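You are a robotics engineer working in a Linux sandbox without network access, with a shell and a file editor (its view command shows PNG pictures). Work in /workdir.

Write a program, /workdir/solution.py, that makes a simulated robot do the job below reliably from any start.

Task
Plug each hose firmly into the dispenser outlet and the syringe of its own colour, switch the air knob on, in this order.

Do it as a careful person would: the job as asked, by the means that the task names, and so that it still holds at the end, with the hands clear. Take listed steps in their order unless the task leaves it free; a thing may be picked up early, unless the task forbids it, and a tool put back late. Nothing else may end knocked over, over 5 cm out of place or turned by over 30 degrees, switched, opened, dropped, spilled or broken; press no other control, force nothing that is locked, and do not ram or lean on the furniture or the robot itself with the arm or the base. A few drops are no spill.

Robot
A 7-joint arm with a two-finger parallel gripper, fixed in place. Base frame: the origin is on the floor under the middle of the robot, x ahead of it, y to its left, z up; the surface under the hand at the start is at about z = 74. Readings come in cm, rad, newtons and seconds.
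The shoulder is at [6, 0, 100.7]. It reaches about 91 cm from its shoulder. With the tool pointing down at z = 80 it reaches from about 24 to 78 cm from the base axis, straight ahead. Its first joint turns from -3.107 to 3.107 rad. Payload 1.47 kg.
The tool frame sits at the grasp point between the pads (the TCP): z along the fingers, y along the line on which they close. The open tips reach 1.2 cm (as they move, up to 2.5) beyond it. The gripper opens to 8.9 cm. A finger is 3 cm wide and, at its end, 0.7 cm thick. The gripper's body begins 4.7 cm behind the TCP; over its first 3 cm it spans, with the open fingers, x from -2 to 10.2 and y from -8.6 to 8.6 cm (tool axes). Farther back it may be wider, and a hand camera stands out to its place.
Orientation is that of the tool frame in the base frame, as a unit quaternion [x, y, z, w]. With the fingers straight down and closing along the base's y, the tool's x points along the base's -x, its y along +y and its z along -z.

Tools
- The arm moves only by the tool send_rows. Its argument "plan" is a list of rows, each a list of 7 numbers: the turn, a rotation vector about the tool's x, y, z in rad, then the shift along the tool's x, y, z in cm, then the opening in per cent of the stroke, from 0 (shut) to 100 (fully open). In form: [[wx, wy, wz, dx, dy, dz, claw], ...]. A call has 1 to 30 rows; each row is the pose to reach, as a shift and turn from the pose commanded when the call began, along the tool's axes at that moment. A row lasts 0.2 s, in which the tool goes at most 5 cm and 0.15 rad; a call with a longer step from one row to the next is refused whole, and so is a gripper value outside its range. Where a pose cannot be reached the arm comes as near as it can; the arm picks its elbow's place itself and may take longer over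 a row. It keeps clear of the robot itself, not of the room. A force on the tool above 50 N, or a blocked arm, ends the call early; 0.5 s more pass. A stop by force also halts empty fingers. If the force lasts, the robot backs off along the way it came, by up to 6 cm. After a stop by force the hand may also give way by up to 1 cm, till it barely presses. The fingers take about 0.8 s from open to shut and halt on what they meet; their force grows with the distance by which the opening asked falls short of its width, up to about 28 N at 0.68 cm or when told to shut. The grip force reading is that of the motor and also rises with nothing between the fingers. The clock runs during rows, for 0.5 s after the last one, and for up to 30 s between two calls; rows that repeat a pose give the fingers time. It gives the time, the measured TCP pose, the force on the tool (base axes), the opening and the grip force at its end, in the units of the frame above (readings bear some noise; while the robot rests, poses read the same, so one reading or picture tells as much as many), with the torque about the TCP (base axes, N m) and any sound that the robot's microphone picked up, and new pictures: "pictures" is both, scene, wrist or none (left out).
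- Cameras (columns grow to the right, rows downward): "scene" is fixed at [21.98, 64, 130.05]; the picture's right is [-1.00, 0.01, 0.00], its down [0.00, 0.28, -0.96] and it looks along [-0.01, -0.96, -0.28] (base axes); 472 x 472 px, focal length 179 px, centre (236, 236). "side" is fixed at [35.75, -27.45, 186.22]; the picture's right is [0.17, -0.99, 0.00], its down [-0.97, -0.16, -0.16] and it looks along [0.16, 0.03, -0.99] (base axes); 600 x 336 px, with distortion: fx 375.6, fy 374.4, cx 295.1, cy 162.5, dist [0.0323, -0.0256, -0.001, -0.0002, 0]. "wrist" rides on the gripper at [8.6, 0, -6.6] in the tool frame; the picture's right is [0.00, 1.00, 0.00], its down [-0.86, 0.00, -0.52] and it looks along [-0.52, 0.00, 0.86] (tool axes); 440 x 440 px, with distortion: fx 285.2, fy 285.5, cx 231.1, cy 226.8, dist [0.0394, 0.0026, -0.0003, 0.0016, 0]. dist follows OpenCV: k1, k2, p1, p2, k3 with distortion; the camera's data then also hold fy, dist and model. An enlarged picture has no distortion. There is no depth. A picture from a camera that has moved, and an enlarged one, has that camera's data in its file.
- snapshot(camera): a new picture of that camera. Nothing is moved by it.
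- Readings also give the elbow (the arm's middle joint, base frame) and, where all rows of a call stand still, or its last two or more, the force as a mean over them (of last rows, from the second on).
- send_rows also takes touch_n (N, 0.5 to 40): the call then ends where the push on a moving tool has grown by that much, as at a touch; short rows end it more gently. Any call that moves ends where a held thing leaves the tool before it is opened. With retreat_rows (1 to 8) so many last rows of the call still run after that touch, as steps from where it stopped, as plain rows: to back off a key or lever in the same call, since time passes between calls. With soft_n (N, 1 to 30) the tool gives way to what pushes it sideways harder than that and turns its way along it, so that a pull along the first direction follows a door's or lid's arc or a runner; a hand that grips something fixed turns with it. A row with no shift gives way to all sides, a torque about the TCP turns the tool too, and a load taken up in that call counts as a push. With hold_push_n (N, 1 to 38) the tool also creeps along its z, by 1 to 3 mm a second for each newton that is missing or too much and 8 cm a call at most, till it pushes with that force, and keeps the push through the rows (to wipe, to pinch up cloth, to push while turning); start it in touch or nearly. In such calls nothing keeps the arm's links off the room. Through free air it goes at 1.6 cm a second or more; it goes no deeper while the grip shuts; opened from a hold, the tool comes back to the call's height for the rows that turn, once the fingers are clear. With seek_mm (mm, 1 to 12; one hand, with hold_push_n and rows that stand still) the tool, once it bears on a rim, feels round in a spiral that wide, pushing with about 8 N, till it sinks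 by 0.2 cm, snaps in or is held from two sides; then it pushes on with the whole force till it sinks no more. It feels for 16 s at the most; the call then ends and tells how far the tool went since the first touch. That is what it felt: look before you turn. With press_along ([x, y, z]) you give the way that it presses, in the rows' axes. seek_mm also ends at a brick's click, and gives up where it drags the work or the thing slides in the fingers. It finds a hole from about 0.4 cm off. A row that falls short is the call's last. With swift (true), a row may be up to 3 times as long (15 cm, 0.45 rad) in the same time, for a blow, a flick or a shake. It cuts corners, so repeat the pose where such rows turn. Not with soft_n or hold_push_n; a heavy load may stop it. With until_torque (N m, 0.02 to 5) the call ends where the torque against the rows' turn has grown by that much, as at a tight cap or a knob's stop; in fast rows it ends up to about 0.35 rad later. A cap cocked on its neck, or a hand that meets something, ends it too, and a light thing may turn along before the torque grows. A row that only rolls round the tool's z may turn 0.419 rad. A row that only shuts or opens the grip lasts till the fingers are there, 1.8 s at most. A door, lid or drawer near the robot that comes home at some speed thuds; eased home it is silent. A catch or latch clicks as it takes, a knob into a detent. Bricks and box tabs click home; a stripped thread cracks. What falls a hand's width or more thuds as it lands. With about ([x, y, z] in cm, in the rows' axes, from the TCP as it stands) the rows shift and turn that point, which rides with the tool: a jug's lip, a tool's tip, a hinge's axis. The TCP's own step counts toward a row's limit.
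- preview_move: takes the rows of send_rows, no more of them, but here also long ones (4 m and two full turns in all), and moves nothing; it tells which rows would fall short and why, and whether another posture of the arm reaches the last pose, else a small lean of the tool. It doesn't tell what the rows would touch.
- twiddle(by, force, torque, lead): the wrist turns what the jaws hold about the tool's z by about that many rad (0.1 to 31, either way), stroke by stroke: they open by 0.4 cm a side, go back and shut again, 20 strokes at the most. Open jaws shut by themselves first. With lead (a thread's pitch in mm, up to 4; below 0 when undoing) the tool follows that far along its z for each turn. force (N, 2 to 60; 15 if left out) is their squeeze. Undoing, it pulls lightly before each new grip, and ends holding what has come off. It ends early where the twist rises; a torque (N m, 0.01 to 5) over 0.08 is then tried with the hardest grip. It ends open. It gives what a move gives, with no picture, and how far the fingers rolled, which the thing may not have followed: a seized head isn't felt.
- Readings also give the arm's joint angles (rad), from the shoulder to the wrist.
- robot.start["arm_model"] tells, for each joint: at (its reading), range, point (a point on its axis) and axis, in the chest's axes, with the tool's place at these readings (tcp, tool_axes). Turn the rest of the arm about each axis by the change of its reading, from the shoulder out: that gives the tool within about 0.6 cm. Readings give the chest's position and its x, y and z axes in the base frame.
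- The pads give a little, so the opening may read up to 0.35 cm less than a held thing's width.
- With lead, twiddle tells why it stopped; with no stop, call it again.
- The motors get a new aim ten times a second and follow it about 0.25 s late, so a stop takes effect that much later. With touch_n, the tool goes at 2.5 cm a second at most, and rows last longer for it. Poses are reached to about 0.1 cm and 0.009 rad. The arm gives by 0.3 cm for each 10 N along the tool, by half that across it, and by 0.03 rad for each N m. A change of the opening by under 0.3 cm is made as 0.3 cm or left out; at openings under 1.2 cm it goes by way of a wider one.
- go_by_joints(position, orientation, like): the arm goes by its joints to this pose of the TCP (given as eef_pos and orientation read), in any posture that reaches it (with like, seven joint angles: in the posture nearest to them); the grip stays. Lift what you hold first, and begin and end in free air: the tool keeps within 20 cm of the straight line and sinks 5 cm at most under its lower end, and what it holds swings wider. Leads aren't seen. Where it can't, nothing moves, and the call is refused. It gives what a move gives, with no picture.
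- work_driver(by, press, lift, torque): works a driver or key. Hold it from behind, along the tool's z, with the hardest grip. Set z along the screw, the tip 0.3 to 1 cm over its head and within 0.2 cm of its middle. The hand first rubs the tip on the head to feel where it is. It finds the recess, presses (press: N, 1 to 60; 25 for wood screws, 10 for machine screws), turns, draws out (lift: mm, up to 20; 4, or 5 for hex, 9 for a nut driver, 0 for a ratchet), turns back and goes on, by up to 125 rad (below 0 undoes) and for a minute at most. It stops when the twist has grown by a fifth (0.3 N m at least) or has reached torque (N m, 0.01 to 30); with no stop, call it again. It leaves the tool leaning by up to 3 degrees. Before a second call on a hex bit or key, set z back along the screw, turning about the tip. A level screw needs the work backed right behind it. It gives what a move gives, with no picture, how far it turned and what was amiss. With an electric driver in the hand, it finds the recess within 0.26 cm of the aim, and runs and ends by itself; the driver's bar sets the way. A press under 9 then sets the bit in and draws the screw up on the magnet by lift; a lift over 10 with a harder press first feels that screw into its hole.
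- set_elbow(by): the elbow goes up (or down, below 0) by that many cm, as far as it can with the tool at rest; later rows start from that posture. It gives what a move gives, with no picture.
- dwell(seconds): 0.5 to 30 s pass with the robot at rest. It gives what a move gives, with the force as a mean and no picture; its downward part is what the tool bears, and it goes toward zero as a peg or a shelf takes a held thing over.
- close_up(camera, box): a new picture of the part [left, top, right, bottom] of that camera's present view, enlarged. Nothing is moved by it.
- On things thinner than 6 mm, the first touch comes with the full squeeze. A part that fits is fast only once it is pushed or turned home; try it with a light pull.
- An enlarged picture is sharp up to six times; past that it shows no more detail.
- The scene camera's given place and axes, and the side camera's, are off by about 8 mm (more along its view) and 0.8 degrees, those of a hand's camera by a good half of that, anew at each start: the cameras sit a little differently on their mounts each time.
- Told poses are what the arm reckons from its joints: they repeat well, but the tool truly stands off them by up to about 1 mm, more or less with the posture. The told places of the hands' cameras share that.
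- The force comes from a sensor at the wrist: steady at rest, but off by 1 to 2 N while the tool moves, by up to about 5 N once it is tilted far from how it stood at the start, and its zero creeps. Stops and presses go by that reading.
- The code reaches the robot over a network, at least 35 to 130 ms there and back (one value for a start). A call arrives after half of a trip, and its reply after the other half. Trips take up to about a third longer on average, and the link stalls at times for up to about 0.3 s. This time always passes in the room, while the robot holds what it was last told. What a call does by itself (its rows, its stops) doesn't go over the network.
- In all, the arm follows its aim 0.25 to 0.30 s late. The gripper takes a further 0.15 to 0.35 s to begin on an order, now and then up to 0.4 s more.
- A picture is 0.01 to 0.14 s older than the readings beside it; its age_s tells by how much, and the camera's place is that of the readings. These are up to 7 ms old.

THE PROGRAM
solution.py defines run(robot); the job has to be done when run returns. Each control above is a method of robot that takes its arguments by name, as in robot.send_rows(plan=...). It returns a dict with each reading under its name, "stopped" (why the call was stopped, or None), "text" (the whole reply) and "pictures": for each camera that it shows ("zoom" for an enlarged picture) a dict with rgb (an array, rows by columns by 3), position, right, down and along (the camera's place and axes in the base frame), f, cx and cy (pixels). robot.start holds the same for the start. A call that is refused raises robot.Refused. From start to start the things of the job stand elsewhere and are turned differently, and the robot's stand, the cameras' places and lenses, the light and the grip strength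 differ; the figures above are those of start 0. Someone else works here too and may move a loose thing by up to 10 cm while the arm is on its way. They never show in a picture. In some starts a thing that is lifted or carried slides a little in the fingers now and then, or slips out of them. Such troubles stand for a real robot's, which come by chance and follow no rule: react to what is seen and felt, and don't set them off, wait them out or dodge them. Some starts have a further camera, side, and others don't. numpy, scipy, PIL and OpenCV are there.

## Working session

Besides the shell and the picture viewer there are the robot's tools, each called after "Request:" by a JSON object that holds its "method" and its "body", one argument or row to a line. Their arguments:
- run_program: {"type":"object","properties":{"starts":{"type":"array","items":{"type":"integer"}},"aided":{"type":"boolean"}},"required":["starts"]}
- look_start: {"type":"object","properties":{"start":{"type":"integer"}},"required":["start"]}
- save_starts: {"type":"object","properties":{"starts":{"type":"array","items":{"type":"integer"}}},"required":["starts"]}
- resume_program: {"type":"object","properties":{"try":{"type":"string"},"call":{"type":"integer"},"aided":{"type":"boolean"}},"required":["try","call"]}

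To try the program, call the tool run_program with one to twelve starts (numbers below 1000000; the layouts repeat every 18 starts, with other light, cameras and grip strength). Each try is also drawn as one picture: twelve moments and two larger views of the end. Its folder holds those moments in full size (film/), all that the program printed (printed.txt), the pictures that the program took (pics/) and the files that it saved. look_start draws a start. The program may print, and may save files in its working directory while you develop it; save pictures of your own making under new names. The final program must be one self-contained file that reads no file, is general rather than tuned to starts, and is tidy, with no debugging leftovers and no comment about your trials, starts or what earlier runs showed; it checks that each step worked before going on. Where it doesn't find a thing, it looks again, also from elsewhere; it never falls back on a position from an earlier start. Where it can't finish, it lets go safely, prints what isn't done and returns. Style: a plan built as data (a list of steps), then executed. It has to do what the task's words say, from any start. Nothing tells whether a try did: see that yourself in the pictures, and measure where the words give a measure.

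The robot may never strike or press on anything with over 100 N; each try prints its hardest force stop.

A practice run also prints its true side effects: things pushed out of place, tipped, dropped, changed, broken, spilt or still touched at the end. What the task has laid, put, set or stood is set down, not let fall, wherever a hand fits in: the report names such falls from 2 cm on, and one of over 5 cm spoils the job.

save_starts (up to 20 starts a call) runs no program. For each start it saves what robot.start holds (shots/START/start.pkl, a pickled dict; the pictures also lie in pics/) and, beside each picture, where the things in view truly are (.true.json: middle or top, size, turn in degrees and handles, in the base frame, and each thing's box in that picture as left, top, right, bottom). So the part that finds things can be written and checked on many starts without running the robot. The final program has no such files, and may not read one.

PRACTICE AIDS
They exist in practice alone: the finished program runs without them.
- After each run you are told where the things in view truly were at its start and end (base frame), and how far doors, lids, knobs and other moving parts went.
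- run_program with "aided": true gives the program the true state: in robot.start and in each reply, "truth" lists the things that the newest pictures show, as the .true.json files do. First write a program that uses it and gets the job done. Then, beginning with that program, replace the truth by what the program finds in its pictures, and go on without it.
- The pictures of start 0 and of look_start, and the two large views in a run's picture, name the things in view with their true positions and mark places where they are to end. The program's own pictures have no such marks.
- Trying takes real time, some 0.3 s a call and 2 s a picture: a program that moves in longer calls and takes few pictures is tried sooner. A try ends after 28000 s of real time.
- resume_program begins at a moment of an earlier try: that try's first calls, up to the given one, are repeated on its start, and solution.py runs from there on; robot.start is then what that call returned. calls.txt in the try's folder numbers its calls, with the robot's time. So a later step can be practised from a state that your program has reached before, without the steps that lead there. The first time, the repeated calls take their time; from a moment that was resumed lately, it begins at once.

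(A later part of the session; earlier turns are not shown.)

```bash
cd /workdir && cat src/b_vision.py
```

```text
# ---------------------------------------------------------------------------- seeing

STRENGTH = {'red': 0.25, 'yellow': 0.28, 'green': 0.15, 'blue': 0.2}


def camera_pose(picture):
    axes = np.column_stack([picture['right'], picture['down'], picture['along']])
    return Pose(np.array(picture['position'], float), spin(spin_of(axes)))


class View:
    """One picture without distortion, and the camera that took it."""

    def __init__(self, picture, mount, gain):
        self.image = cv2.GaussianBlur(np.asarray(picture['rgb'], np.float32), (0, 0), 0.7) * np.float32(gain)
        self.focal = picture['f']
        self.centre = np.array([picture['cx'], picture['cy']]) - 0.5
        self.told = camera_pose(picture)
        self.camera = self.told.varied(mount)
        self.hidden = np.zeros(self.image.shape[:2], bool)

    def project(self, points):
        local = self.camera.local(points)
        return self.focal * local[..., :2] / np.maximum(local[..., 2:], 0.5) + self.centre

    def rays(self, pixels):
        flat = (np.asarray(pixels, float) - self.centre) / self.focal
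        rays = np.concatenate([flat, np.ones_like(flat[..., :1])], -1) @ self.camera.R.T
        return rays / np.linalg.norm(rays, axis=-1, keepdims=True)

    def on_level(self, pixels, height):
        rays = self.rays(pixels)
        return self.camera.p + rays * (height - self.camera.p[2]) / np.minimum(rays[..., 2:], -1e-3)

    def scale(self, point):
        """Pixels per cm at point."""
        return self.focal / max(self.camera.local(point)[2], 0.5)

    def sample(self, image, points, outside=0):
        pixels = self.project(points).reshape(-1, 2)
        return ndimage.map_coordinates(np.float32(image), pixels.T[::-1], order=1, cval=outside)

    def outline(self, points):
        """The mask of the convex hull of points."""
        mask = np.zeros(self.hidden.shape, np.uint8)
        cv2.fillConvexPoly(mask, cv2.convexHull(np.int32(np.round(self.project(points)))), 1)
        return mask > 0

    @cached_property
    def chroma(self):
        red, green, blue = np.moveaxis(self.image, 2, 0)
        off_yellow = 2 * np.maximum(0, 0.6 * red - green) + 3 * np.maximum(0, green - red)
        return {'red': red - np.maximum(green, blue) - np.abs(green - blue),
                'yellow': np.minimum(red, green) - blue - off_yellow,
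                'green': green - np.maximum(red, blue),
                'blue': blue - red}

    @cached_property
    def strength(self):
        return {colour: chroma / (self.image.max(2) + 12) for colour, chroma in self.chroma.items()}

    def mask(self, colour):
        return (self.strength[colour] > STRENGTH[colour]) & ~self.hidden

    @cached_property
    def clutter(self):
        return np.any([self.mask(colour) for colour in COLOURS], axis=0)

    @cached_property
    def table_scale(self):
        return self.scale(self.on_level(np.array(self.hidden.shape) / 2, TABLE + FLAT))

    def bridged(self, colour):
        """The mask of that colour, carried on under the hoses that cross it."""
        mask = self.mask(colour)
        closed = cv2.morphologyEx(np.uint8(mask), cv2.MORPH_CLOSE, disc(0.55 * self.table_scale)) > 0
        return mask | closed & ndimage.binary_dilation(self.clutter & ~mask, iterations=3)

    def fill_glare(self, colour, width):
        """Carry that colour across washed-out stripes of that many pixels."""
        self.strength[colour] = ndimage.grey_closing(self.strength[colour] * ~self.hidden, size=(1, int(width) | 1))

    def thick(self, mask, scale=None):
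        """What in mask is thicker than a hose, on the table or at that scale."""
        return cv2.morphologyEx(np.uint8(mask), cv2.MORPH_OPEN, disc(0.42 * (scale or self.table_scale))) > 0

    def hide_hose(self, colour, point):
        """Blank out the hose of that colour round a plug at point."""
        mask, scale = self.mask(colour), self.scale(point)
        plug = cv2.dilate(np.uint8(self.thick(mask, scale)), disc(0.6 * scale))
        self.hidden |= cv2.dilate(np.uint8(mask), disc(2)) > plug


class Eye:
    """The wrist camera."""

    def __init__(self, arm):
        picture = arm.robot.start['pictures']['wrist']
        self.arm = arm
        self.seat = arm.pose.inverse() * camera_pose(picture)
        self.lens = View(picture, np.zeros(6), np.ones(3))
        self.mount = np.zeros(6)
        self.gain = np.ones(3)

    def aimed(self, target, distance, axes, above=0.0):
        """The hand's pose that shows target at that distance, and that angle above the middle."""
        sight = self.seat([0, -distance * np.sin(above), distance * np.cos(above)])
        return Pose(target - axes @ sight, axes)

    def hand_in(self, view):
        """Where the hand stood when view was taken."""
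        return view.told * self.seat.inverse()

    def look(self, points=None, margin=3.0):
        """A picture of points with that margin round them, or of the whole view."""
        size = min(self.lens.hidden.shape)
        middle, half = np.full(2, size / 2), size // 2 - 1
        if points is not None:
            self.lens.camera = (self.arm.pose * self.seat).varied(self.mount)
            pixels = self.lens.project(points).reshape(-1, 2)
            spread = np.ptp(pixels, axis=0).max() / 2 + margin * self.lens.scale(np.reshape(points, (-1, 3)).mean(0))
            half = int(np.clip(spread, size / 12, half))
            middle = np.clip((pixels.min(0) + pixels.max(0)) / 2, half, size - half)
        left, top = int(middle[0] - half), int(middle[1] - half)
        reply = self.arm.robot.close_up(camera='wrist', box=[left, top, left + 2 * half, top + 2 * half])
        self.truth = reply.get('truth')  # DEV
        return View(reply['pictures']['zoom'], self.mount, self.gain)

    def balance(self, view):
        """Set the colour gains so that the table in view comes out grey."""
        table = np.median(view.image[:len(view.image) * 6 // 10].reshape(-1, 3), axis=0)
        self.gain = self.gain * table.mean() / table
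        view.image *= np.float32(table.mean() / table)


def disc(radius):
    radius = max(1, int(round(radius)))
    return cv2.getStructuringElement(cv2.MORPH_ELLIPSE, (2 * radius + 1, 2 * radius + 1))


def blobs(mask, least):
    """The pixels (column, row) of each patch of mask that has that many."""
    labels, _ = ndimage.label(mask)
    groups = ndimage.value_indices(labels, ignore_value=0).values()
    return [np.column_stack([columns, rows]) for rows, columns in groups if len(rows) >= least]


def find_holes(view, colour):
    """Middles of the uncoloured spots that lie within that colour, the largest first."""
    chroma, found = view.chroma[colour], []
    vivid = view.mask(colour) & (chroma > 0.55 * ndimage.grey_closing(chroma, size=int(view.focal / 25) | 1))
    for pixels in blobs(ndimage.binary_fill_holes(vivid) & ~vivid, 3):
        (left, top), (right, bottom) = np.maximum(pixels.min(0) - 6, 0), pixels.max(0) + 7
        patch = chroma[top:bottom, left:right]
        core = np.zeros(patch.shape, bool)
        core[pixels[:, 1] - top, pixels[:, 0] - left] = True
        near = ndimage.binary_dilation(core, iterations=2)
        around = ndimage.binary_dilation(near, iterations=2) & ~near
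        weight = np.clip(1.6 - 2 * patch / max(np.median(patch[around]), 1), 0, 1) * near
        if vivid[top:bottom, left:right][around].mean() > 0.85 and weight.sum() > 2:
            row, column = ndimage.center_of_mass(weight)
            found.append((weight.sum(), np.array([column + left, row + top])))
    return [middle for _, middle in sorted(found, key=lambda hole: -hole[0])]


def find_knobs(view):
    """Outlines of dark round things that stand on something blue, the largest first."""
    scale = view.focal / max(view.camera.p[2] - TABLE - 10, 10)
    brightness, found = view.image.max(2), []
    for top in blobs(view.mask('blue'), 25 * scale ** 2):
        face = np.zeros(brightness.shape, np.uint8)
        cv2.fillConvexPoly(face, cv2.convexHull(np.int32(top)), 1)
        dark = face * (brightness < 0.62 * np.median(brightness[top[:, 1], top[:, 0]])) * ~view.mask('blue')
        dark = cv2.morphologyEx(dark, cv2.MORPH_CLOSE, disc(0.25 * scale))
        dark = cv2.morphologyEx(dark, cv2.MORPH_OPEN, disc(0.4 * scale))
        for pixels in blobs(dark, 2.5 * scale ** 2):
            middle, sides, _ = cv2.minAreaRect(np.float32(pixels))
            if max(sides) < min(1.5 * min(sides), 5 * scale):
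                found.append((np.array(middle), max(sides) / 2))
    return sorted(found, key=lambda knob: -knob[1])


def crossing(sightings):
    """The point nearest to the rays of (view, pixel) pairs, and by how much they miss it."""
    origins = np.array([view.camera.p for view, _ in sightings])
    across = np.array([np.eye(3) - np.outer(*[view.rays(pixel)] * 2) for view, pixel in sightings])
    point = np.linalg.lstsq(across.sum(0), np.einsum('nij,nj->i', across, origins), rcond=None)[0]
    return point, np.linalg.norm(np.einsum('nij,nj->ni', across, point - origins), axis=1).max()


def triangulate(sightings):
    """All points above the table on which two sightings from different places agree, best first."""
    found = []
    for pair in itertools.combinations(sightings, 2):
        if np.linalg.norm(pair[0][0].camera.p - pair[1][0].camera.p) > 7:
            point, miss = crossing(pair)
            if miss < 0.9 and TABLE + 2 < point[2] < TABLE + 25:
                found.append((miss, point))
    return [point for _, point in sorted(found, key=lambda pair: pair[0])]


def row_of_three(candidates):
    """One point of each colour such that the three stand in a level row, or None."""
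    for points in itertools.product(*[candidates[colour][:8] for colour in COLOURS]):
        points = np.array(points)
        extents = np.linalg.svd(points - points.mean(0), compute_uv=False)
        gaps = np.linalg.norm(points - np.roll(points, 1, axis=0), axis=1)
        if np.ptp(points[:, 2]) < 2.0 and extents[1] < 1.3 and gaps.min() > 3 and gaps.max() < 25:
            return dict(zip(COLOURS, points))
    return None


def adjust(sightings, points):
    """Fit the camera's mount and two level rows of points to (view, index, pixel) sightings.

    The misses of one view share an offset, for the hand truly stands a little off its told pose.
    """
    same = np.array([[one is other for one, *_ in sightings] for other, *_ in sightings], float)
    share = same.sum(1, keepdims=True)
    doubt = np.array([[0.02 if view.scale(points[index]) < 12 else 0.01] for view, index, _ in sightings])

    def residuals(values):
        for view in {view for view, *_ in sightings}:
            view.camera = view.told.varied(values[:6])
        places = values[6:].reshape(-1, 3)
        misses = np.array([(view.project(places[i]) - pixel) / view.scale(places[i]) for view, i, pixel in sightings])
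        offsets = same @ misses / share
        return np.r_[((misses - offsets) / doubt).ravel(), (offsets / np.sqrt(share)).ravel() / 0.05,
                     np.diff(places[:, 2].reshape(2, -1)).ravel() / 0.01, values[:3] / 0.4, values[3:6] / 0.008]

    values = least_squares(residuals, np.r_[np.zeros(6), np.ravel(points)], loss='soft_l1', f_scale=2).x
    return values[:6], values[6:].reshape(-1, 3)


def depth_inside(view, points, pixels):
    """How many pixels each pixel lies within the picture of the hull of points."""
    shown = view.project(points)
    hull = shown[cv2.convexHull(np.float32(shown), returnPoints=False)[:, 0]]
    edges = np.roll(hull, -1, axis=0) - hull
    normals = np.column_stack([-edges[:, 1], edges[:, 0]]) / (np.linalg.norm(edges, axis=1, keepdims=True) + 1e-9)
    return (pixels @ normals.T - (hull * normals).sum(1)).min(1)


def fit_plug(view, colour, guess, spread):
    """Fit a plug's body to the colour in view. Gives its pose and how well the two overlap (0 to 1).

    spread is the doubt in guess along and about its axes.
    """
    scale = view.scale(guess.p)
    coloured = np.clip(view.strength[colour] / STRENGTH[colour] - 0.5, 0, 1)
    covers = [PLUG_PIN, PLUG_TAIL] + [PLUG_FERRULE] * bool(guess.local(view.camera.p)[0] < -BODY)
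    stride = max(1, int(scale / 40))
    unknown = view.hidden | ndimage.binary_dilation(view.clutter & ~view.mask(colour), iterations=2)
    grid = np.argwhere(~unknown[::stride, ::stride])[:, ::-1] * stride
    grid = grid[np.linalg.norm(grid - view.project(guess.p), axis=1) < 3.5 * scale]
    change, blur = np.zeros(6), 2.0
    for band, slack in ((1.0, 0.12), (0.5, 0.05), (0.25, 0.02), (0.12, 0.015)):
        pose = guess.varied(change)
        telling = np.all([depth_inside(view, pose(cover), grid) < 0 for cover in covers], axis=0)
        pixels = grid[telling & (np.abs(depth_inside(view, pose(PLUG_BODY), grid)) < max(band * scale, 3))]
        if len(pixels) < 20:
            return pose, 0.0
        seen = coloured[pixels[:, 1], pixels[:, 0]]
        weight = 2 * np.sqrt(blur / scale) * stride / (scale * max(slack, 0.4 / scale))

        def residuals(values):
            depth = depth_inside(view, guess.varied(values)(PLUG_BODY), pixels) / blur
            return np.r_[weight * (np.clip(0.5 + depth, 0, 1) - seen) * np.sqrt(1 + np.abs(depth)), values / spread]

        change = least_squares(residuals, change, x_scale=np.minimum(spread, 0.1), max_nfev=15, ftol=1e-4).x
    pose = guess.varied(change)
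    depth = depth_inside(view, pose(PLUG_BODY), grid[telling])
    seen = coloured[grid[telling, 1], grid[telling, 0]] > 0.5
    return pose, (seen & (depth > 0)).sum() / max(1, ((depth > 0) | seen & (depth > -0.4 * scale)).sum())


def lying(centre, heading, tilt=0.0):
    """The pose of a plug on the table: flat, or nose down by tilt (up, below zero)."""
    height = max(FLAT * np.cos(tilt) + BODY / 2 * abs(np.sin(tilt)), 0.25 * np.cos(tilt) + TIP * np.sin(tilt))
    return Pose(np.r_[centre[:2], TABLE + height], spin(heading * UP) @ spin([0, tilt, 0]))


def tilt_of(plug):
    return -np.arcsin(plug.R[2, 0])


def fit_resting(views, colour, plug):
    """How plug rests in these close views, for a hose may lift either of its ends. The last view places it."""
    options = []
    for tilt in np.r_[0:41:2, -28:-7:4] * DEG:
        guess = lying(plug.p, heading_of(plug.R[:, 0]), tilt)
        fits = [fit_plug(view, colour, guess, np.array([0.5, 0.5, 0.02, 0.1, 0.002, 0.3])) for view in views]
        match, pose = np.mean([match for _, match in fits]), fits[-1][0]
        options.append((match - 0.015 * (tilt != 0), lying(pose.p, heading_of(pose.R[:, 0]), tilt)))
        if options[0][0] > 0.98:
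            break
    note('   resting', round(options[0][0], 3), [(round(o[0], 3), round(tilt_of(o[1]) / DEG)) for o in [max(options, key=lambda o: o[0])]])  # DEV
    return max(options, key=lambda option: option[0])[1]


@lru_cache(maxsize=12)
def find_plugs(view, colour):
    """Poses of the plugs of that colour that lie on the table in view."""
    mask, found = view.mask(colour), []
    behind = np.array([[-x, y, -0.2] for x in np.arange(2.4, 3.5, 0.1) for y in np.arange(-0.6, 0.7, 0.1)])
    for pixels in blobs(view.thick(view.bridged(colour)), 1.2 * view.table_scale ** 2):
        points = view.on_level(pixels, TABLE + FLAT)
        length = np.linalg.svd(points - points.mean(0), full_matrices=False)[2][0]
        guess = max((lying(points.mean(0), heading_of(side * length)) for side in (1, -1)),
                    key=lambda pose: view.sample(mask, pose(behind)).mean())
        pose, match = fit_plug(view, colour, guess, np.array([1, 1, 0.06, 0.1, 0.04, 0.5]))
        hose = view.sample(mask, pose(behind)).mean(), view.sample(mask, pose(behind * [-1, 1, 1])).mean()
        note('    blob', colour, pose.p, round(heading_of(pose.R[:, 0]) / DEG), 'overlap', round(match, 2), np.array(hose))  # DEV
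        if match > 0.78 and max(hose) > 0.06 and abs(pose.p[2] - TABLE - FLAT) < 1.5:
            found.append(pose if hose[0] >= hose[1] else pose.varied(np.r_[np.zeros(5), np.pi]))
    return found


def find_hose(view, colour):
    """(point, heading) along the lone stretches of that colour's hose on the table."""
    mask, found = view.mask(colour), []
    for pixels in blobs(view.bridged(colour), 20):
        points = view.on_level(pixels[mask[pixels[:, 1], pixels[:, 0]]], TABLE + HOSE / 2)
        if len(points) < 20 or np.ptp(points, axis=0).max() < 8:
            continue
        for index in np.unique(np.round(points[:, :2] / 1.2), axis=0, return_index=True)[1]:
            near = points[np.linalg.norm(points - points[index], axis=1) < 1.3]
            if len(near) >= 12:
                _, extents, axes = np.linalg.svd(near - near.mean(0), full_matrices=False)
                extents = extents / np.sqrt(len(near))
                if extents[0] > 0.55 and extents[1] < 0.21:
                    found.append((near.mean(0), heading_of(axes[0])))
    return found


def find_meetings(view, one, other):
    """Points on the table where the hoses of two colours touch or cross."""
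    near = [ndimage.binary_dilation(view.mask(colour), disc(0.45 * view.table_scale)) for colour in (one, other)]
    return view.on_level(np.argwhere(near[0] & near[1])[:, ::-1], TABLE + HOSE)


def find_crossings(view, under, over):
    """Points on the table where the hose of one colour is cut in two by the other."""
    beside = ndimage.binary_dilation(view.mask(over), disc(0.3 * view.table_scale))
    hose = view.mask(under) & ~ndimage.binary_dilation(view.thick(view.mask(under)), disc(0.4 * view.table_scale))
    pieces = [pixels[beside[pixels[:, 1], pixels[:, 0]]] for pixels in blobs(hose, 0.3 * view.table_scale ** 2)]
    ends, found = [view.on_level(pixels, TABLE + HOSE) for pixels in pieces if len(pixels)], []
    for one, other in itertools.combinations(ends, 2):
        gaps = np.linalg.norm(one[:, None] - other, axis=2)
        span = np.linspace(one[gaps.min(1).argmin()], other[gaps.min(0).argmin()], 30)
        cover = {colour: view.sample(view.mask(colour), span).mean() for colour in COLOURS if colour != under}
        if gaps.min() < 4 and cover[over] > 0.15 and cover[over] == max(cover.values()):
            found.append(span[0])
    return found


def carve(views, colour, points):
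    """Which of the points have that colour in all views that show them, and in two at least."""
    votes = np.zeros(len(points))
    for view in views:
        reach = disc(0.3 * view.scale(points.mean(0)))
        vote = np.where(view.clutter | (view.image.max(2) < 45), 0, -len(views))
        vote[ndimage.binary_dilation(view.mask(colour), reach)] = 1
        votes += view.sample(vote, points)
    return votes > 1.5
```

```bash
cd /workdir && cp -r src src_v8 && cat e1.py; echo ------; cat mkx.py; echo ------; cat why.py; echo ------; cat t67.py; echo -----; cat lg2.sh; echo ----; cat snaps.py; cat build.py; ls runs | tail -25
```

```text
def run(robot):
    job = mkjob(robot, CAL); b = job.bench; arm = job.arm; arm.opening = 100 * arm.width / STROKE
    for s in b.sockets: s.state = 'home'
    s = sock(job, 'syringe', 'yellow'); s.state = 'empty'
    plug = lying(b.frame([-16.7, -49.91, 0]), b.heading - 68 * DEG)
    grip = plug_grip(plug, STYLES['syringe'], 52 * DEG); hover = job.approach(grip, depth=10.1)
    print('at', b.frame.local(arm.pose.p), arm.joints, arm.width, 'hover', b.frame.local(hover.p), arm.chain.posture(hover))
    arm.nudge(); print(arm.force, arm.reply['ft_torque'])
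    for i in range(1, 9):
        arm.slide(Pose(arm.pose.p + (hover.p - arm.pose.p) / (9 - i), hover.R), pace=1.0, touch_n=12)
        print(b.frame.local(arm.pose.p), b.frame.R.T @ arm.force, b.frame.R.T @ np.array(arm.reply['ft_torque']), arm.joints, arm.stopped)
        if arm.stopped: break
    print('links', b.frame.local(arm.chain.forward(arm.joints)[1]), job.pilot.clearance(arm.pose, arm.width, arm.joints))
    for cam in ('scene', 'side'):
        try:
            pic = robot.snapshot(camera=cam)['pictures'][cam]
            v = View(pic, np.zeros(6), np.ones(3)); px = v.project(arm.pose([0, 0, -20])); h = 40 * v.scale(arm.pose.p)
            robot.close_up(camera=cam, box=[int(px[0] - h), int(px[1] - h), int(px[0] + h), int(px[1] + h)])
        except Exception as e: print(cam, e)
------
import sys,base64,subprocess
# usage: mkx.py cal.pkl exp.py
cal=base64.b64encode(open(sys.argv[1],'rb').read()).decode()
open('x_tmp.py','w').write(open('x_resume.py').read()+f'CAL = {cal!r}\n'+open(sys.argv[2]).read())
subprocess.run(['python','build.py','x_tmp.py'],check=True)
------
exec(open('t42.py').read().split("if __name__")[0])
import collections
def raw(f,job):
    dd=json.load(open(f[:-4]+'.json')); dd['rgb']=np.array(Image.open(f).convert('RGB')); return View(dd,job.eye.mount,job.eye.gain)
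def reason(job,grip,tangle):
    b,pilot,pose,w=job.bench,job.pilot,grip.pose(),grip.opening
    if b.gap(pose(hand_points(w)),b.boxes())<0.25: return 'gap'
    if not tangle.spares(grip): return 'tangle'
    if not pilot.admits(pose,w,0.25): return 'admits'
    if pilot.snags([pose],w): return 'snag'
    if job.approach(grip) is None: return 'approach'
    return 'ok'
def why(job,socket,v,plug,show=('ok','approach','snag','admits')):
    T=Tangle(v,socket.colour,plug); b=job.bench
    for name,grips in (('plug',spare_grips(plug)),('hose',job.grips_on_hose(socket,v,plug.p))):
        R=[(reason(job,g,T),g) for g in grips]; print(name,collections.Counter(r for r,_ in R))
        for r in show:
            for g in [g for rr,g in R if rr==r][:5]:
                print('  ',r,b.frame.local(g.spot),round(wrap(g.heading-b.heading)/DEG),round(g.pitch/DEG),g.height,'gap',round(b.gap(g.pose()(hand_points(g.opening)),b.boxes()),2))
def S(job,kind,colour): return next(s for s in job.bench.of(kind) if s.colour==colour)
------
exec(open('why.py').read())
import time
for d,n,u,v_,h in (('runs/048_start89',17,-18.13,-28.88,-38),('runs/048_start120',12,-15.96,-33.92,-39)):
  job=mkjob(n,d+'/cal.pkl'); b=job.bench; pilot=job.pilot; ch=job.arm.chain
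  for s in b.of('outlet'): s.state='home'
  s=S(job,'syringe','green'); plug=lying(b.frame([u,v_,0]),b.heading+h*DEG)
  for pitch in STYLES['syringe'].pick_pitches:
    g=plug_grip(plug,STYLES['syringe'],pitch); pose=g.pose(); held=pose.inverse()*plug
    start=pose+max(0,TABLE+5.5-pose.p[2])*UP; goal=job.lined_up(s,held,2.5)
    print(d,round(pitch/DEG),'post',ch.posture(pose),ch.posture(start),ch.posture(goal))
    t=time.time(); C=collections.Counter()
    for route in job.ways(start,goal)[::7]:
        joints=ch.posture(route[0]); res='ok'
        for k,(a,e) in enumerate(zip(route,route[1:])):
            for i,p in enumerate(ch.line(a,e,2.0,0.15)):
                prev=joints; joints=ch.solve(p,joints,centring=2)
                if joints is None: res=f'ik{k}'; last=prev; break
                if pilot.clearance(p,1.7,joints,held)<0.5: res=f'clear{k}'; break
            if res!='ok': break
        C[res]+=1
    print(C, last if any('ik' in c for c in C) else '')
print(ch.limits.T)
-----
#!/bin/bash
for d in "$@"; do echo "== $d"; grep -v '^      \|blob' $d/log.txt | sed 's/the commanded pose.*//' | grep "free \|MISHAP\|mishap\|FAILED\|refused\|shift \|rim\|left the\|draw out\|its limit\|put back\|resting.*, [1-9][0-9]*)\]" | sed 's/np.True_/T/g; s/np.False_/F/g; s/np.float64//g' | cut -c1-130; done
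----
import glob,re,sys
for f in sorted(sum([glob.glob(a+'/log.txt') for a in sys.argv[1:]],[])):
    out=[];seq=[];snap=None;peak=0
    for l in open(f):
        m=re.match(r'\s{6}(-?\d+) \[\s*(\S+)\s+(\S+)\s+(\S+?)\s*\] \[\s*(\S+)\s+(\S+)\s+(\S+?)\s*\] (\S+)',l)
        if 'touch [' in l: seq=[];snap=None
        if 'snap' in l: snap=len(seq)
        if m: seq.append([float(x) for x in m.groups()])
        m=re.match(r'[\d.]+ (insert|behind) (\w+) (\w+) .*?(\w+)$',l)
        if m:
            k=1 if m[3]=='outlet' else 3
            pk=max([abs(s[k]) for s in (seq[:snap+1] if snap is not None else seq)],default=0)
            out.append(f"{'' if m[1]=='insert' else 'B'}{m[3][0]}{m[2][0]}:{m[4][0]}{pk:.0f}")
            seq=[]
    print(f[5:-8],' '.join(out))
import sys,re
s=''.join(open(f'src/{n}.py').read() for n in ('a_base','b_vision','c_bench','d_job'))
if len(sys.argv)>1 and sys.argv[1]=='final':
    s=''.join(l for l in s.splitlines(True) if not l.rstrip().endswith('# DEV'))
elif len(sys.argv)>1: s+=open(sys.argv[1]).read()
compile(s,'solution.py','exec'); open('solution.py','w').write(s)
045_start71
045_start79
045_start80
045_start82
045_start86
045_start92
045_start97
046_start97
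047_start97
048_start102
048_start120
048_start127
048_start139
048_start177
048_start24
048_start61
048_start70
048_start72
048_start74
048_start89
048_start97
049_start139
050_start139
051_start139
052_start24
```

```bash
cd /workdir && ls runs/051_start139 | head -20; cat runs/051_start139/printed.txt | head -40; ls runs/051_start139/*.py 2>/dev/null; cat x_resume.py; ./lg2.sh runs/048_start24 | head -60
```

```text
calls.txt
film
film.png
log.txt
pics
printed.txt
solution.py
plug [ -9.62 -36.34  74.75] -107.25443239459256
gap 0.29999999999998295 True
down [ 0.1  -0.03  0.71] [-0.52  0.76  0.13]
None [1.56 0.99 3.7 ]
plug [-12.46 -35.87  74.75] -115.17536770648614
gap 2.5423233380170855 True
down [ 0.05 -0.01  0.76] [-0.8   0.63  0.24]
None [-0.56  0.57 -0.2 ]
plug [-13.64 -35.64  74.75] -117.36826236904884
gap 3.2913644855979567 True
down [0.   0.02 0.75] [-0.57  0.23  0.55]
None [0.08 3.61 5.7 ]
plug [-14.44 -35.25  74.75] -121.13704797115194
gap 3.984353474632124 True
down [ 0.1  -0.01  0.56] [-0.3   0.32  0.2 ]
None [ 2.12 -0.15  4.6 ]
plug [-17.42 -34.66  74.74] -128.40093584910906
runs/051_start139/solution.py


def mkjob(robot, cal):
    if 'wrist' not in (robot.start.get('pictures') or {}):
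        r = robot.snapshot(camera='wrist'); robot.start.update({k: v for k, v in r.items() if k != 'text'})
    job = Job(robot)
    mount, gain, knob, socks = pickle.loads(__import__('base64').b64decode(cal))
    job.bench = Bench(knob, {c: h for k, c, h in socks if k == 'syringe'}, job.arm.chain.shoulder)
    job.bench.sockets += [Socket(k, c, h) for k, c, h in socks if k == 'outlet']
    job.bench.settle(); job.pilot = Pilot(job.arm, job.bench); job.eye.mount = mount; job.eye.gain = gain
    return job
def sock(job, kind, colour):
    return next(s for s in job.bench.of(kind) if s.colour == colour)
def truth(job, colour):
    out = []
    for t in job.eye.truth or []:
        if t['name'].startswith(colour + ' hose plug'): out.append((job.bench.frame.local(t['centre']), t.get('yaw'), t.get('size')))
    return out
== runs/048_start24
83.8 free green syringe [-18.37 -39.52  74.76] -81 True False
83.8 free red syringe [ -4.97 -46.81  74.78] -80 False False
   shift [ -4.76 -48.04  74.78] -80 25 1.732 0.1 [-6.87 -1.5   0.  ] 6
118.8 free red syringe [-11.85 -48.29  74.81] -84 True False
118.8 free yellow syringe [-17.51 -50.38  74.8 ] -83 True False
121.6 free green outlet [-21.15   8.09  74.77] 92 True [(True, True)]
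143.9 MISHAP the plug has slid too far in the fingers
192.1 free green outlet [-20.67   8.13  74.77] 91 True [(True, True)]
214.0 MISHAP the plug has slid too far in the fingers
261.6 free green outlet [-20.18   8.11  74.77] 90 True [(F, True)]
   shift [-20.16   8.1   74.75] 90 0 1.732 0.1 [2.53 0.   0.  ] 6
290.3 free green outlet [-17.68   8.17  74.78] 80 True [(True, True)]
   draw out yellow outlet
355.5 FAILED plug the second outlet the yellow hose cannot be reached
362.4 free red outlet [-12.66   0.58  74.76] 94 True [(True, True)]
421.8 free green syringe [-19.97 -41.44  74.78] -53 True [(False, True), (False, True), (False, True)]
   shift [-19.95 -41.41  74.75] -52 25 1.732 0.1 [2.18 1.44 0.  ] 6
453.7 free green syringe [-17.65 -39.93  74.79] -75 True [(True, True), (True, True), (True, True)]
549.8 free red syringe [-12.78 -38.18  74.76] -76 True [(True, True), (True, True), (True, True)]
592.5 insert red syringe (0, 0) rim
638.4 free yellow syringe [-16.7  -49.91  74.79] -68 True [(True, True), (True, True), (True, True)]
   ! 646.2 stopped in row 6: the force on the tool passed its limit at 50 N (the readings are from after the stop); 
646.2 MISHAP the move was stopped: stopped in row 6: the force on the tool passed its limit at 50 N (the readings are from after t
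663.3 free yellow syringe [-16.71 -49.91  74.79] -68 True [(True, True), (True, True), (True, True)]
   ! 671.1 stopped in row 6: the force on the tool passed its limit at 50 N (the readings are from after the stop); 
671.1 MISHAP the move was stopped: stopped in row 6: the force on the tool passed its limit at 50 N (the readings are from after t
688.6 free yellow syringe [-16.7  -49.91  74.79] -68 True [(F, True), (True, True), (True, True)]
   draw out yellow outlet
832.4 FAILED check all plugs the yellow hose cannot be reached
835.9 FAILED switch the air on the air stays off, for no plug is home in the yellow outlet
```

```bash
cd /workdir && grep -v 'blob' runs/048_start120/log.txt | awk '/insert red outlet/{c++} {a[NR]=$0} END{for(i=1;i<=NR;i++) if(a[i] ~ /insert red outlet/){for(j=i-22;j<i+45;j++) print a[j]; exit}}' | cut -c1-170; python snaps.py 'runs/048_*' 'runs/045_*'
```

```text
204.6 behind yellow outlet home
   gap yellow outlet [-0.07  0.   -0.  ] 0.98
218.8 free red outlet [-5.55  9.34 74.77] 83 True [(True, False)]
   resting 0.993 [(np.float64(0.993), 0)]
   shift [-5.44 10.04 74.75] 97 0 1.732 0.1 [-6.18  3.    0.  ] 6
   down [-0.06 -0.01  0.03] [-0.2  0.3  0.4]
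   width 1.72
250.0 free red outlet [-11.62  12.27  74.77] 96 True [(True, True)]
   resting 0.994 [(np.float64(0.994), 0)]
   relook [-0.06  0.04  0.01] 0.9997098408603667 [] [22.45 52.43 74.76] 49.98600855053999
   resting 0.992 [(np.float64(0.992), 0)]
   down [-0.   -0.   -0.03] [-0.3  0.4  0.4]
   width 1.68
   inspect [ 0.04 -0.01 -0.  ] [-0.   -0.02  0.01] 0.991 1.68 tip [ 0.04 -0.01  0.  ]
   carry 0 [array([-11.51,  11.24,  79.5 ]), array([-16.53,   3.37,  83.54]), array([-10.53,   3.37,  80.54])]
   inspect [-0.01 -0.   -0.  ] [ 0.   -0.03  0.02] 0.98 1.68 tip [-0.01 -0.    0.  ]
      touch [-3.76  0.37  0.83] [ 0.01 -0.03 -0.05]
      5 [-6.4   0.14  1.2 ] [ 0.02 -0.03 -0.04] 1.48
      10 [-9.24 -0.45 -0.65] [ 0.02 -0.02 -0.06] 1.48
      14 [-11.92   0.02  -1.28] [ 0.03 -0.01 -0.05] 1.48
      4 [-6.54 -0.14  1.35] [ 0.02 -0.01 -0.06] 1.48
      0 [-0.9  -0.03 -0.02] [ 0.03 -0.01 -0.06] 1.48
286.3 insert red outlet (0, 0) rim
   inspect [ 0.2   0.03 -0.  ] [-0.   -0.03 -0.02] 0.912 1.48 tip [ 0.2   0.03 -0.  ]
   inspect [-0.06  0.04 -0.63] [32.2  -0.32 -0.17] 0.99 1.48 tip [-0.06  0.03 -0.62]
   inspect [-0.1   0.03 -0.72] [30.56 -0.15  0.07] 0.994 1.48 tip [-0.1   0.03 -0.71]
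   inspect [-0.1   0.02 -0.72] [-28.55  -0.31   0.49] 0.995 1.48 tip [-0.1   0.04 -0.71]
288.1 MISHAP the plug has slid too far in the fingers
   carry 0 [array([-10.49,   3.4 ,  80.44]), array([-16.49,   3.4 ,  83.44]), array([-11.51,  11.24,  79.83])]
   ! 299.0 stopped in row 7: the force on the tool changed by as much as was asked; the commanded pose now lies on the row's line, as far along as the tool got []
   gap red outlet [2.01 0.01 0.01] 0.0
   gap red outlet [1.89 0.04 0.02] 0.0
   gap red outlet [ 1.9  -0.04  0.02] 0.0
336.7 free red outlet [-11.28  12.28  74.76] 91 True [(True, True)]
   resting 0.994 [(np.float64(0.994), 0)]
   relook [-0.01  0.02  0.03] 0.9996988672213903 [] [22.7  52.66 74.78] 44.79815781749096
   resting 0.99 [(np.float64(0.99), 0)]
   down [-0.    0.02  0.  ] [-0.2  0.8  0.6]
   width 1.68
   inspect [ 0.04  0.01 -0.  ] [ 0.01 -0.02  0.03] 0.991 1.68 tip [0.04 0.01 0.  ]
   carry 0 [array([-11.24,  11.23,  79.5 ]), array([-16.51,   3.37,  83.59]), array([-10.51,   3.37,  80.59])]
   inspect [-0.01  0.   -0.  ] [ 0.01 -0.03  0.03] 0.979 1.72 tip [-0.01  0.01  0.  ]
      touch [-4.53 -0.12  1.28] [ 0.04 -0.03 -0.09]
      5 [-3.71 -0.14 -0.63] [ 0.03 -0.02 -0.07] 1.48
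      10 [-10.77  -0.05   0.6 ] [ 0.03 -0.02 -0.08] 1.48
      14 [-12.83   0.87  -0.76] [ 0.03 -0.02 -0.08] 1.48
      4 [-4.48 -0.36  0.32] [ 0.03 -0.01 -0.06] 1.48
      0 [-0.98 -0.01  0.21] [ 0.03  0.02 -0.06] 1.48
373.1 insert red outlet (0, 0) rim
   inspect [ 0.18  0.05 -0.  ] [-0.   -0.03 -0.04] 0.915 1.48 tip [0.18 0.04 0.  ]
   inspect [-0.04  0.06 -0.54] [33.21 -0.39 -0.06] 0.984 1.48 tip [-0.04  0.05 -0.52]
   inspect [-0.11  0.05 -0.7 ] [33.9  -0.25  0.17] 0.991 1.48 tip [-0.11  0.05 -0.69]
   inspect [-0.12  0.03 -0.72] [-24.48  -0.37   0.45] 0.994 1.48 tip [-0.12  0.05 -0.71]
374.9 MISHAP the plug has slid too far in the fingers
   carry 0 [array([-10.45,   3.38,  80.45]), array([-16.45,   3.38,  83.45]), array([-11.24,  11.23,  79.88])]
   ! 385.9 stopped in row 7: the force on the tool changed by as much as was asked; the commanded pose now lies on the row's line, as far along as the tool got []
   gap red outlet [2.03 0.01 0.01] 0.0
   gap red outlet [1.89 0.04 0.02] 0.0
   gap red outlet [ 1.9  -0.04  0.02] 0.0
423.3 free red outlet [-10.96  12.31  74.76] 87 True [(True, False)]
   resting 0.993 [(np.float64(0.993), 0)]
   shift [-10.94  12.26  74.75] 86 0 1.732 0.1 [-2.19  1.5   0.  ] 6
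   down [0.02 0.02 0.08] [0.  0.6 1. ]
   width 1.72
451.4 free red outlet [-13.1   13.75  74.75] 80 True [(True, True)]
   resting 0.994 [(np.float64(0.994), 0)]
   relook [-0.05  0.01 -0.02] 0.9991972457606568 [] [20.37 52.39 74.73] 35.4477658725594
045_start102 
045_start109 og:s28 Bog:h35 oy:h23 or:h15 sg:h24 sr:h25 sy:h24
045_start110 og:h25 oy:h20 or:h23 sg:h23 sr:r15 sr:s32 Bsr:h28 sy:h17
045_start121 og:h19 oy:h27 or:h27 sg:h24 sr:h24 sy:h25
045_start159 og:h15 oy:s15 Boy:h32 or:h23 sg:h21 sr:h26 sy:s26 Bsy:h26
045_start71 og:s15 Bog:h21 oy:h25 or:h19 sg:s28 Bsg:h38 sr:h17 sy:h21
045_start79 og:s29 Bog:h25 oy:h26 or:r13 or:h19 sg:s27 Bsg:h26 sr:h17 sy:h22
045_start80 og:h20 oy:h27 or:h23 sg:s26 Bsg:h37 sr:h17 sy:h17
045_start82 og:s16 Bog:h20 oy:s28 Boy:h26 or:h16 sg:s27 Bsg:h26 sr:h25 sy:h20
045_start86 og:h22 oy:h23 or:h20 sg:h17 sr:h21 sy:s25 Bsy:h23
045_start92 og:h26 oy:h26 or:h20 sg:s26 Bsg:h26 sr:s26 Bsr:h27 sy:h21
045_start97 og:h20 oy:s29 Boy:h26 or:s28 Bor:h33 sg:h17 sr:h27 sy:h25
048_start102 og:h20 oy:h22 or:h19 sg:h20 sr:h25 sy:h24
048_start120 og:h27 oy:s27 Boy:h32 or:r12 or:r13 or:r0 or:s29 Bor:s40 sg:h22 sr:s25 Bsr:h23 sy:s24 Bsy:h20
048_start127 og:s28 Bog:h32 oy:h16 sg:h20 sy:s27 Bsy:h26
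048_start139 og:s27 Bog:h32 oy:h20 or:s32 Bor:h26 sg:h17 sr:h24
048_start177 og:h27 oy:h26 or:s32 Bor:h35 sg:s26 Bsg:h27 sr:h26 sy:h17
048_start24 og:h16 or:h26 sg:s28 Bsg:h22 sr:r14 sr:h17 sy:h21
048_start61 og:s26 Bog:h34 oy:s16 Boy:h25 or:h27 sg:h24 sr:h21 sy:h17
048_start70 og:s27 Bog:h34 oy:h19 or:h27 sg:h25 sr:h17 sy:s25 Bsy:h19
048_start72 og:h15 oy:h20 or:h20 sg:h25 sr:h21 sy:h17
048_start74 og:h19 oy:s15 Boy:h20 or:s16 Bor:h19 sg:r13 sg:r13 sg:r14 sg:r13 sg:h21 sr:r14 sr:r14 sr:h21 sy:s25 Bsy:h26
048_start89 og:h16 oy:h24 or:h26 sg:r14 sg:h21 sr:s25 Bsr:h26 sy:s25 Bsy:h27
048_start97 og:h19 oy:h29 or:h27 sg:h17 sr:h27 sy:s24 Bsy:h18
```

```bash
cd /workdir && grep -v 'blob' runs/048_start120/log.txt | awk '{a[NR]=$0} END{for(i=1;i<=NR;i++) if(a[i] ~ /451.4 free/){for(j=i;j<i+130;j++) print a[j]; exit}}' | cut -c1-150; sed -n '/^def run/,$p' runs/051_start139/solution.py | tail -30
```

```text
451.4 free red outlet [-13.1   13.75  74.75] 80 True [(True, True)]
   resting 0.994 [(np.float64(0.994), 0)]
   relook [-0.05  0.01 -0.02] 0.9991972457606568 [] [20.37 52.39 74.73] 35.4477658725594
   resting 0.989 [(np.float64(0.989), 0)]
   down [ 0.02  0.01 -0.04] [-0.5  0.7  0.5]
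   width 1.68
   inspect [ 0.04  0.   -0.  ] [ 0.   -0.02  0.02] 0.989 1.68 tip [0.04 0.   0.  ]
   carry 0 [array([-13.27,  12.69,  79.5 ]), array([-16.54,   3.37,  83.54]), array([-10.54,   3.37,  80.54])]
   inspect [-0.01  0.   -0.  ] [ 0.   -0.03  0.03] 0.98 1.72 tip [-0.01  0.    0.  ]
   ! 478.9 stopped in row 3: the held thing left the tool; the commanded pose is now the measured one []
484.9 insert red outlet (0, 0) rim
486.7 MISHAP the plug has slipped out
   gap red outlet [ 1.53 -0.02 -0.23] 0.0
   gap red outlet [ 1.41  0.09 -0.23] 0.0
   gap red outlet [ 1.89 -0.04  0.02] 0.0
522.0 free red outlet [-7.62  6.29 74.78] 30 True [(True, False)]
   resting 0.993 [(np.float64(0.993), 0)]
   shift [-7.64  6.29 74.75] 15 52 1.732 0.1 [-3.42  6.83  0.  ] 6
   down [-0.02  0.02  0.04] [0.  1.3 1. ]
   width 1.72
   via hub
556.8 free red outlet [-11.57  13.55  74.76] 70 True [(True, True)]
   resting 0.993 [(np.float64(0.993), 0)]
   relook [-0.04  0.03  0.  ] 0.9993751588556841 [] [21.57 53.33 74.75] 25.362199932868435
   resting 0.99 [(np.float64(0.99), 0)]
   down [ 0.06  0.   -0.04] [-0.2  0.6  0.7]
   width 1.68
   inspect [ 0.04 -0.   -0.  ] [ 0.   -0.02  0.02] 0.989 1.68 tip [ 0.04 -0.    0.  ]
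   carry 0 [array([-11.99,  12.6 ,  79.5 ]), array([-16.51,   3.37,  83.55]), array([-10.51,   3.37,  80.55])]
   inspect [-0.01 -0.   -0.  ] [ 0.   -0.03  0.02] 0.981 1.72 tip [-0.01 -0.    0.  ]
      touch [-2.97 -0.66  1.22] [0.1  0.05 0.06]
      5 [-4.28  0.15  0.52] [0.17 0.02 0.04] 1.68
      10 [-7.65  0.3  -1.51] [0.24 0.02 0.06] 1.68
      14 [-11.68   0.52  -1.04] [0.31 0.03 0.06] 1.68
      18 [-16.1    0.16  -0.39] [0.43 0.02 0.04] 1.68
      22 [-19.18  -0.13  -1.43] [0.46 0.02 0.05] 1.68
      25 [-23.19   0.54  -1.27] [0.5  0.03 0.04] 1.68
      28 [-27.08   0.14  -0.75] [0.55 0.04 0.04] 1.68
      31 [-28.77   0.31  -1.16] [0.62 0.01 0.11] 1.68
      33 [-29.14   0.68  -0.54] [0.8  0.02 0.19] 1.68
      4 [-4.73 -0.05  1.78] [1.03 0.03 0.25] 1.68
      0 [-0.82 -0.37  0.33] [1.02 0.04 0.24] 1.68
599.1 insert red outlet (0, 0) stiff
   ferrule 0.6
      touch [-4.79  0.17  0.39] [-0.03  0.08 -0.04]
      8 [-8.09  0.57  0.4 ] [-0.03  0.08 -0.06] 0.6
      15 [-12.93   0.94  -1.01] [-0.03  0.08 -0.05] 0.56
      22 [-18.47   2.05  -3.05] [ 0.15  0.04 -0.05] 0.36
      27 [-23.27   2.69  -5.22] [0.17 0.01 0.  ] 0.36
      31 [-28.96   2.87  -6.03] [ 0.23  0.01 -0.01] 0.36
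      rocked [-27.74   2.94  -6.26] [ 0.3  -0.01 -0.02] 0.36
      35 [-33.13   3.09  -7.06] [ 0.3  -0.02 -0.02] 0.36
      rocked [-29.95   2.51 -10.01] [ 0.45  0.01 -0.06] 0.36
      38 [-37.21   3.06 -10.23] [ 0.45  0.01 -0.05] 0.36
      rocked [-34.65   2.72 -13.21] [ 0.55 -0.01 -0.13] 0.36
      41 [-40.06   2.96 -13.99] [ 0.55 -0.03 -0.12] 0.36
      rocked [-35.89   3.03 -17.78] [ 0.7  -0.06 -0.2 ] 0.36
      4 [-10.46   0.06   0.02] [ 0.54 -0.01 -0.57] 0.29
      0 [-4.39 -0.33  0.16] [ 0.37  0.01 -0.74] 0.29
636.0 behind red outlet stiff
   gap red outlet [-0.12  0.03  0.  ] 0.98
652.5 free green syringe [-13.37 -32.32  74.77] -39 True [(False, True), (False, True), (False, True)]
   crossings red green [-10.8  -34.88  74.77] [-12.24 -33.81  74.45] [] []
   crossings red green [-10.8  -34.88  74.77] [-19.67  -6.35  74.45] [] []
   resting 0.991 [(np.float64(0.991), 0)]
   shift [-18.07 -29.31  74.22] -26 0 0.45 0.1 [-2.55 -1.5   0.  ] 6
   ! 665.9 stopped in row 9: the force on the tool changed by as much as was asked; the commanded pose now lies on the row's line, as far along as the
   down [ 0.01  0.04 -0.05] [-0.6  0.6  1.4]
   width 0.33
681.6 free green syringe [-15.96 -33.92  74.77] -39 True [(True, True), (True, True), (True, True)]
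   crossings red green [-10.79 -34.9   74.75] [-19.48  -7.05  74.45] [] [29.76]
   resting 0.99 [(np.float64(0.99), 0)]
   via hub
   relook [-0.09  0.03 -0.  ] 0.9998900458667751 [] [52.   16.71 74.75] -83.40409599516148
   resting 0.991 [(np.float64(0.991), 0)]
   down [ 0.05 -0.04  0.07] [0.1 0.5 1.4]
   width 1.68
   inspect [ 0.02 -0.   -0.  ] [ 0.   -0.03  0.  ] 0.996 1.68 tip [ 0.02 -0.    0.  ]
700.4 MISHAP there is no free way for the plug
   via hub
734.1 free green syringe [-16.   -33.97  74.77] -38 True [(True, True), (True, True), (True, True)]
   crossings red green [-10.8  -34.89  74.75] [-19.31  -7.12  74.45] [] [29.69]
   resting 0.989 [(np.float64(0.989), 0)]
   via hub
   relook [-0.05  0.05  0.01] 0.9999243208152019 [] [52.03 16.68 74.76] -83.31206572112292
   resting 0.991 [(np.float64(0.991), 0)]
   down [0.03 0.07 0.04] [0.3 0.4 1.6]
   width 1.68
   inspect [-0.01 -0.   -0.  ] [-0.   -0.06 -0.01] 0.99 1.68 tip [-0.01 -0.    0.  ]
753.1 MISHAP there is no free way for the plug
   via hub
785.8 free green syringe [-15.92 -33.93  74.77] -38 True [(np.False_, True), (True, True), (True, True)]
   crossings red green [-10.76 -34.92  74.75] [-19.37  -7.1   74.45] [] [29.7]
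   resting 0.989 [(np.float64(0.989), 0)]
   relook [-0.07  0.01 -0.01] 0.9998749718073874 [] [52.06 16.71 74.74] -83.15267816244801
   resting 0.992 [(np.float64(0.992), 0)]
   down [0.   0.02 0.02] [0.2 0.3 1.7]
   width 1.68
   inspect [ 0.02 -0.01 -0.  ] [ 0.    0.01 -0.01] 0.993 1.68 tip [ 0.02 -0.01 -0.  ]
   carry 0 [array([-17.13, -32.92,  79.5 ]), array([-12.81, -21.29,  94.65]), array([ -6.81, -21.29,  94.65])]
   inspect [-0.  0. -0.] [ 0.  0. -0.] 0.987 1.68 tip [-0.  0. -0.]
      touch [-2.83  0.79  2.86] [-0.01  0.05 -0.17]
      5 [ 1.05 -0.06  2.88] [-0.03  0.05 -0.2 ] 1.68
      10 [1.31 0.06 6.94] [-0.03  0.04 -0.27] 1.68
      14 [ 0.42  0.02 10.31] [-0.03  0.06 -0.41] 1.68
      18 [-0.45 -0.45 15.67] [-0.05  0.07 -0.5 ] 1.68
      22 [ 0.05  0.09 19.81] [-0.05  0.05 -0.54] 1.68
      25 [ 0.68  0.25 22.13] [-0.03  0.04 -0.58] 1.68
   ! 827.5 None ['heard: snap']
      28 [ 1.   -0.64 21.9 ] [-0.18  0.02 -1.02] 1.68
      32 [ 0.95 -0.35 32.26] [-0.18  0.03 -1.03] 1.68
      4 [1.86 1.09 8.  ] [-0.16  0.03 -1.01] 1.68
      0 [ 0.73 -0.76  2.27] [-0.16  0.03 -0.99] 1.68
      -4 [-1.99  0.79 -5.84] [-0.16  0.04 -0.99] 1.68
      0 [-0.88 -0.01 -1.88] [-0.17  0.04 -0.99] 1.68
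833.9 insert green syringe (0, 0) home
850.9 free red syringe [-10.79 -34.93  74.76] -75 True [(True, False), (True, False), (True, False)]
   resting 0.99 [(np.float64(0.99), 0)]
   shift [-10.44 -36.11  74.75] -60 52 1.732 0.1 [-2.6  -1.46  0.  ] 6
   down [ 0.01 -0.01  0.03] [ 0.2 -0.3  1.7]
   width 1.76
890.8 free red syringe [-13.59 -36.34  74.75] -76 True [(True, True), (True, True), (True, True)]
   resting 0.99 [(np.float64(0.99), 0)]
   relook [ 0.01 -0.01 -0.04] 0.9999454275808561 [] [55.48 16.66 74.71] -120.93674292331437
   resting 0.991 [(np.float64(0.991), 0)]
   down [-0.03  0.05 -0.01] [ 0.3 -0.2  1.4]
   width 1.68
   inspect [-0.04 -0.   -0.  ] [ 0.   -0.05  0.  ] 0.989 1.68 tip [-0.04 -0.    0.  ]
   carry 5 [array([-13.95, -34.72,  79.5 ]), array([-16.65, -27.75,  94.72]), array([ -6.65, -27.75,  94.72])]
   inspect [ 0. -0. -0.] [ 0.   -0.07  0.  ] 0.984 1.68 tip [ 0. -0.  0.]
    return job
def sock(job, kind, colour):
    return next(s for s in job.bench.of(kind) if s.colour == colour)
def truth(job, colour):
    out = []
    for t in job.eye.truth or []:
        if t['name'].startswith(colour + ' hose plug'): out.append((job.bench.frame.local(t['centre']), t.get('yaw'), t.get('size')))
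    return out
CAL = 'gASVtAIAAAAAAAAojBZudW1weS5fY29yZS5tdWx0aWFycmF5lIwMX3JlY29uc3RydWN0lJOUjAVudW1weZSMB25kYXJyYXmUk5RLAIWUQwFilIeUUpQoSwFLBoWUaAOMBWR0eXBllJOUjAJmOJSJiIeUUpQoSwOMATyUTk5OSv////9K/////0sAdJRiiUMwip3FRi6Wyr80cC4C+NnBPz/rMKfVV7U/Ftea6Q4ufD9bcXnm58OCP/8e18AyAnY/lHSUYmgCaAVLAIWUaAeHlFKUKEsBSwOFlGgPiUMYhfCGcoJL7T8DKs7hpqnvP4x0LdZ71fE/lHSUYmgCaAVLAIWUaAeHlFKUKEsBSwOFlGgPiUMYcZQWwmNnR0DbAXDdeplGQKhk0D621FRAlHSUYl2UKIwHc3lyaW5nZZSMA3JlZJRoAmgFSwCFlGgHh5RSlChLAUsDhZRoD4lDGMrQBeN0Pk9Ap9M03KI4NkD16+37dCNWQJR0lGKHlGghjAZ5ZWxsb3eUaAJoBUsAhZRoB4eUUpQoSwFLA4WUaA+JQxiQMvqLQcZQQN2TmAbCoTFA7sNmxmwjVkCUdJRih5RoIYwFZ3JlZW6UaAJoBUsAhZRoB4eUUpQoSwFLA4WUaA+JQxggZwzqaPBMQKRvZyHFzzpA55a+kmAjVkCUdJRih5SMBm91dGxldJRoImgCaAVLAIWUaAeHlFKUKEsBSwOFlGgPiUMYe5Mks1RWREASMRgPSPpFQBqufdCiplNAlHSUYoeUaDpoKmgCaAVLAIWUaAeHlFKUKEsBSwOFlGgPiUMYt2lI2z5lRkCN6sMiBu5DQPC+yYeyplNAlHSUYoeUaDpoMmgCaAVLAIWUaAeHlFKUKEsBSwOFlGgPiUMYL8DiPjR0SEBvv+y5n+FBQDnmALi6plNAlHSUYoeUZXSULg=='
def run(robot):
    job = mkjob(robot, CAL); b = job.bench; arm = job.arm; arm.opening = 100 * arm.width / STROKE
    for s in b.sockets: s.state = 'home'
    s = sock(job, 'syringe', 'yellow'); s.state = 'empty'
    for k, (head, pitch) in enumerate(((0, 56), (0, 56), (0, 50), (-30, 56))):
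        plug, view = job.locate(s)
        plug = fit_resting([b.hide(job.eye.look(plug.p, margin=4.0))], 'yellow', plug)
        print('plug', b.frame.local(plug.p), wrap(heading_of(plug.R[:, 0]) - b.heading) / DEG)
        grip = Grip(plug.p + 0.8 * b.frame.R[:, 0], b.heading + head * DEG, pitch * DEG, 0.0, 0.0, 0.75)
        pose = grip.pose(); hover = job.approach(grip)
        print('gap', b.gap(pose(hand_points(0.0)), b.boxes()), hover is not None)
        if hover is None: continue
        arm.open_to(0); job.pilot.go(hover)
        arm.move(pose + 2 * UP, touch_n=8); arm.slide(pose, pace=0.3, touch_n=2); arm.nudge()
        print('down', arm.pose.p - pose.p, b.frame.R.T @ arm.force)
        job.eye.look(plug.p, margin=5)
        arm.slide(arm.pose - 0.15 * UP - 0.3 * b.frame.R[:, 0], arm.pose - 0.25 * UP - 3.5 * b.frame.R[:, 0], pace=0.5, touch_n=12); print(arm.stopped, b.frame.R.T @ arm.force)
        job.eye.look(plug.p, margin=7)
        arm.slide(arm.pose + 3 * UP, pace=1.0)
    plug, view = job.locate(s)
    print('plug', b.frame.local(plug.p), wrap(heading_of(plug.R[:, 0]) - b.heading) / DEG)
```

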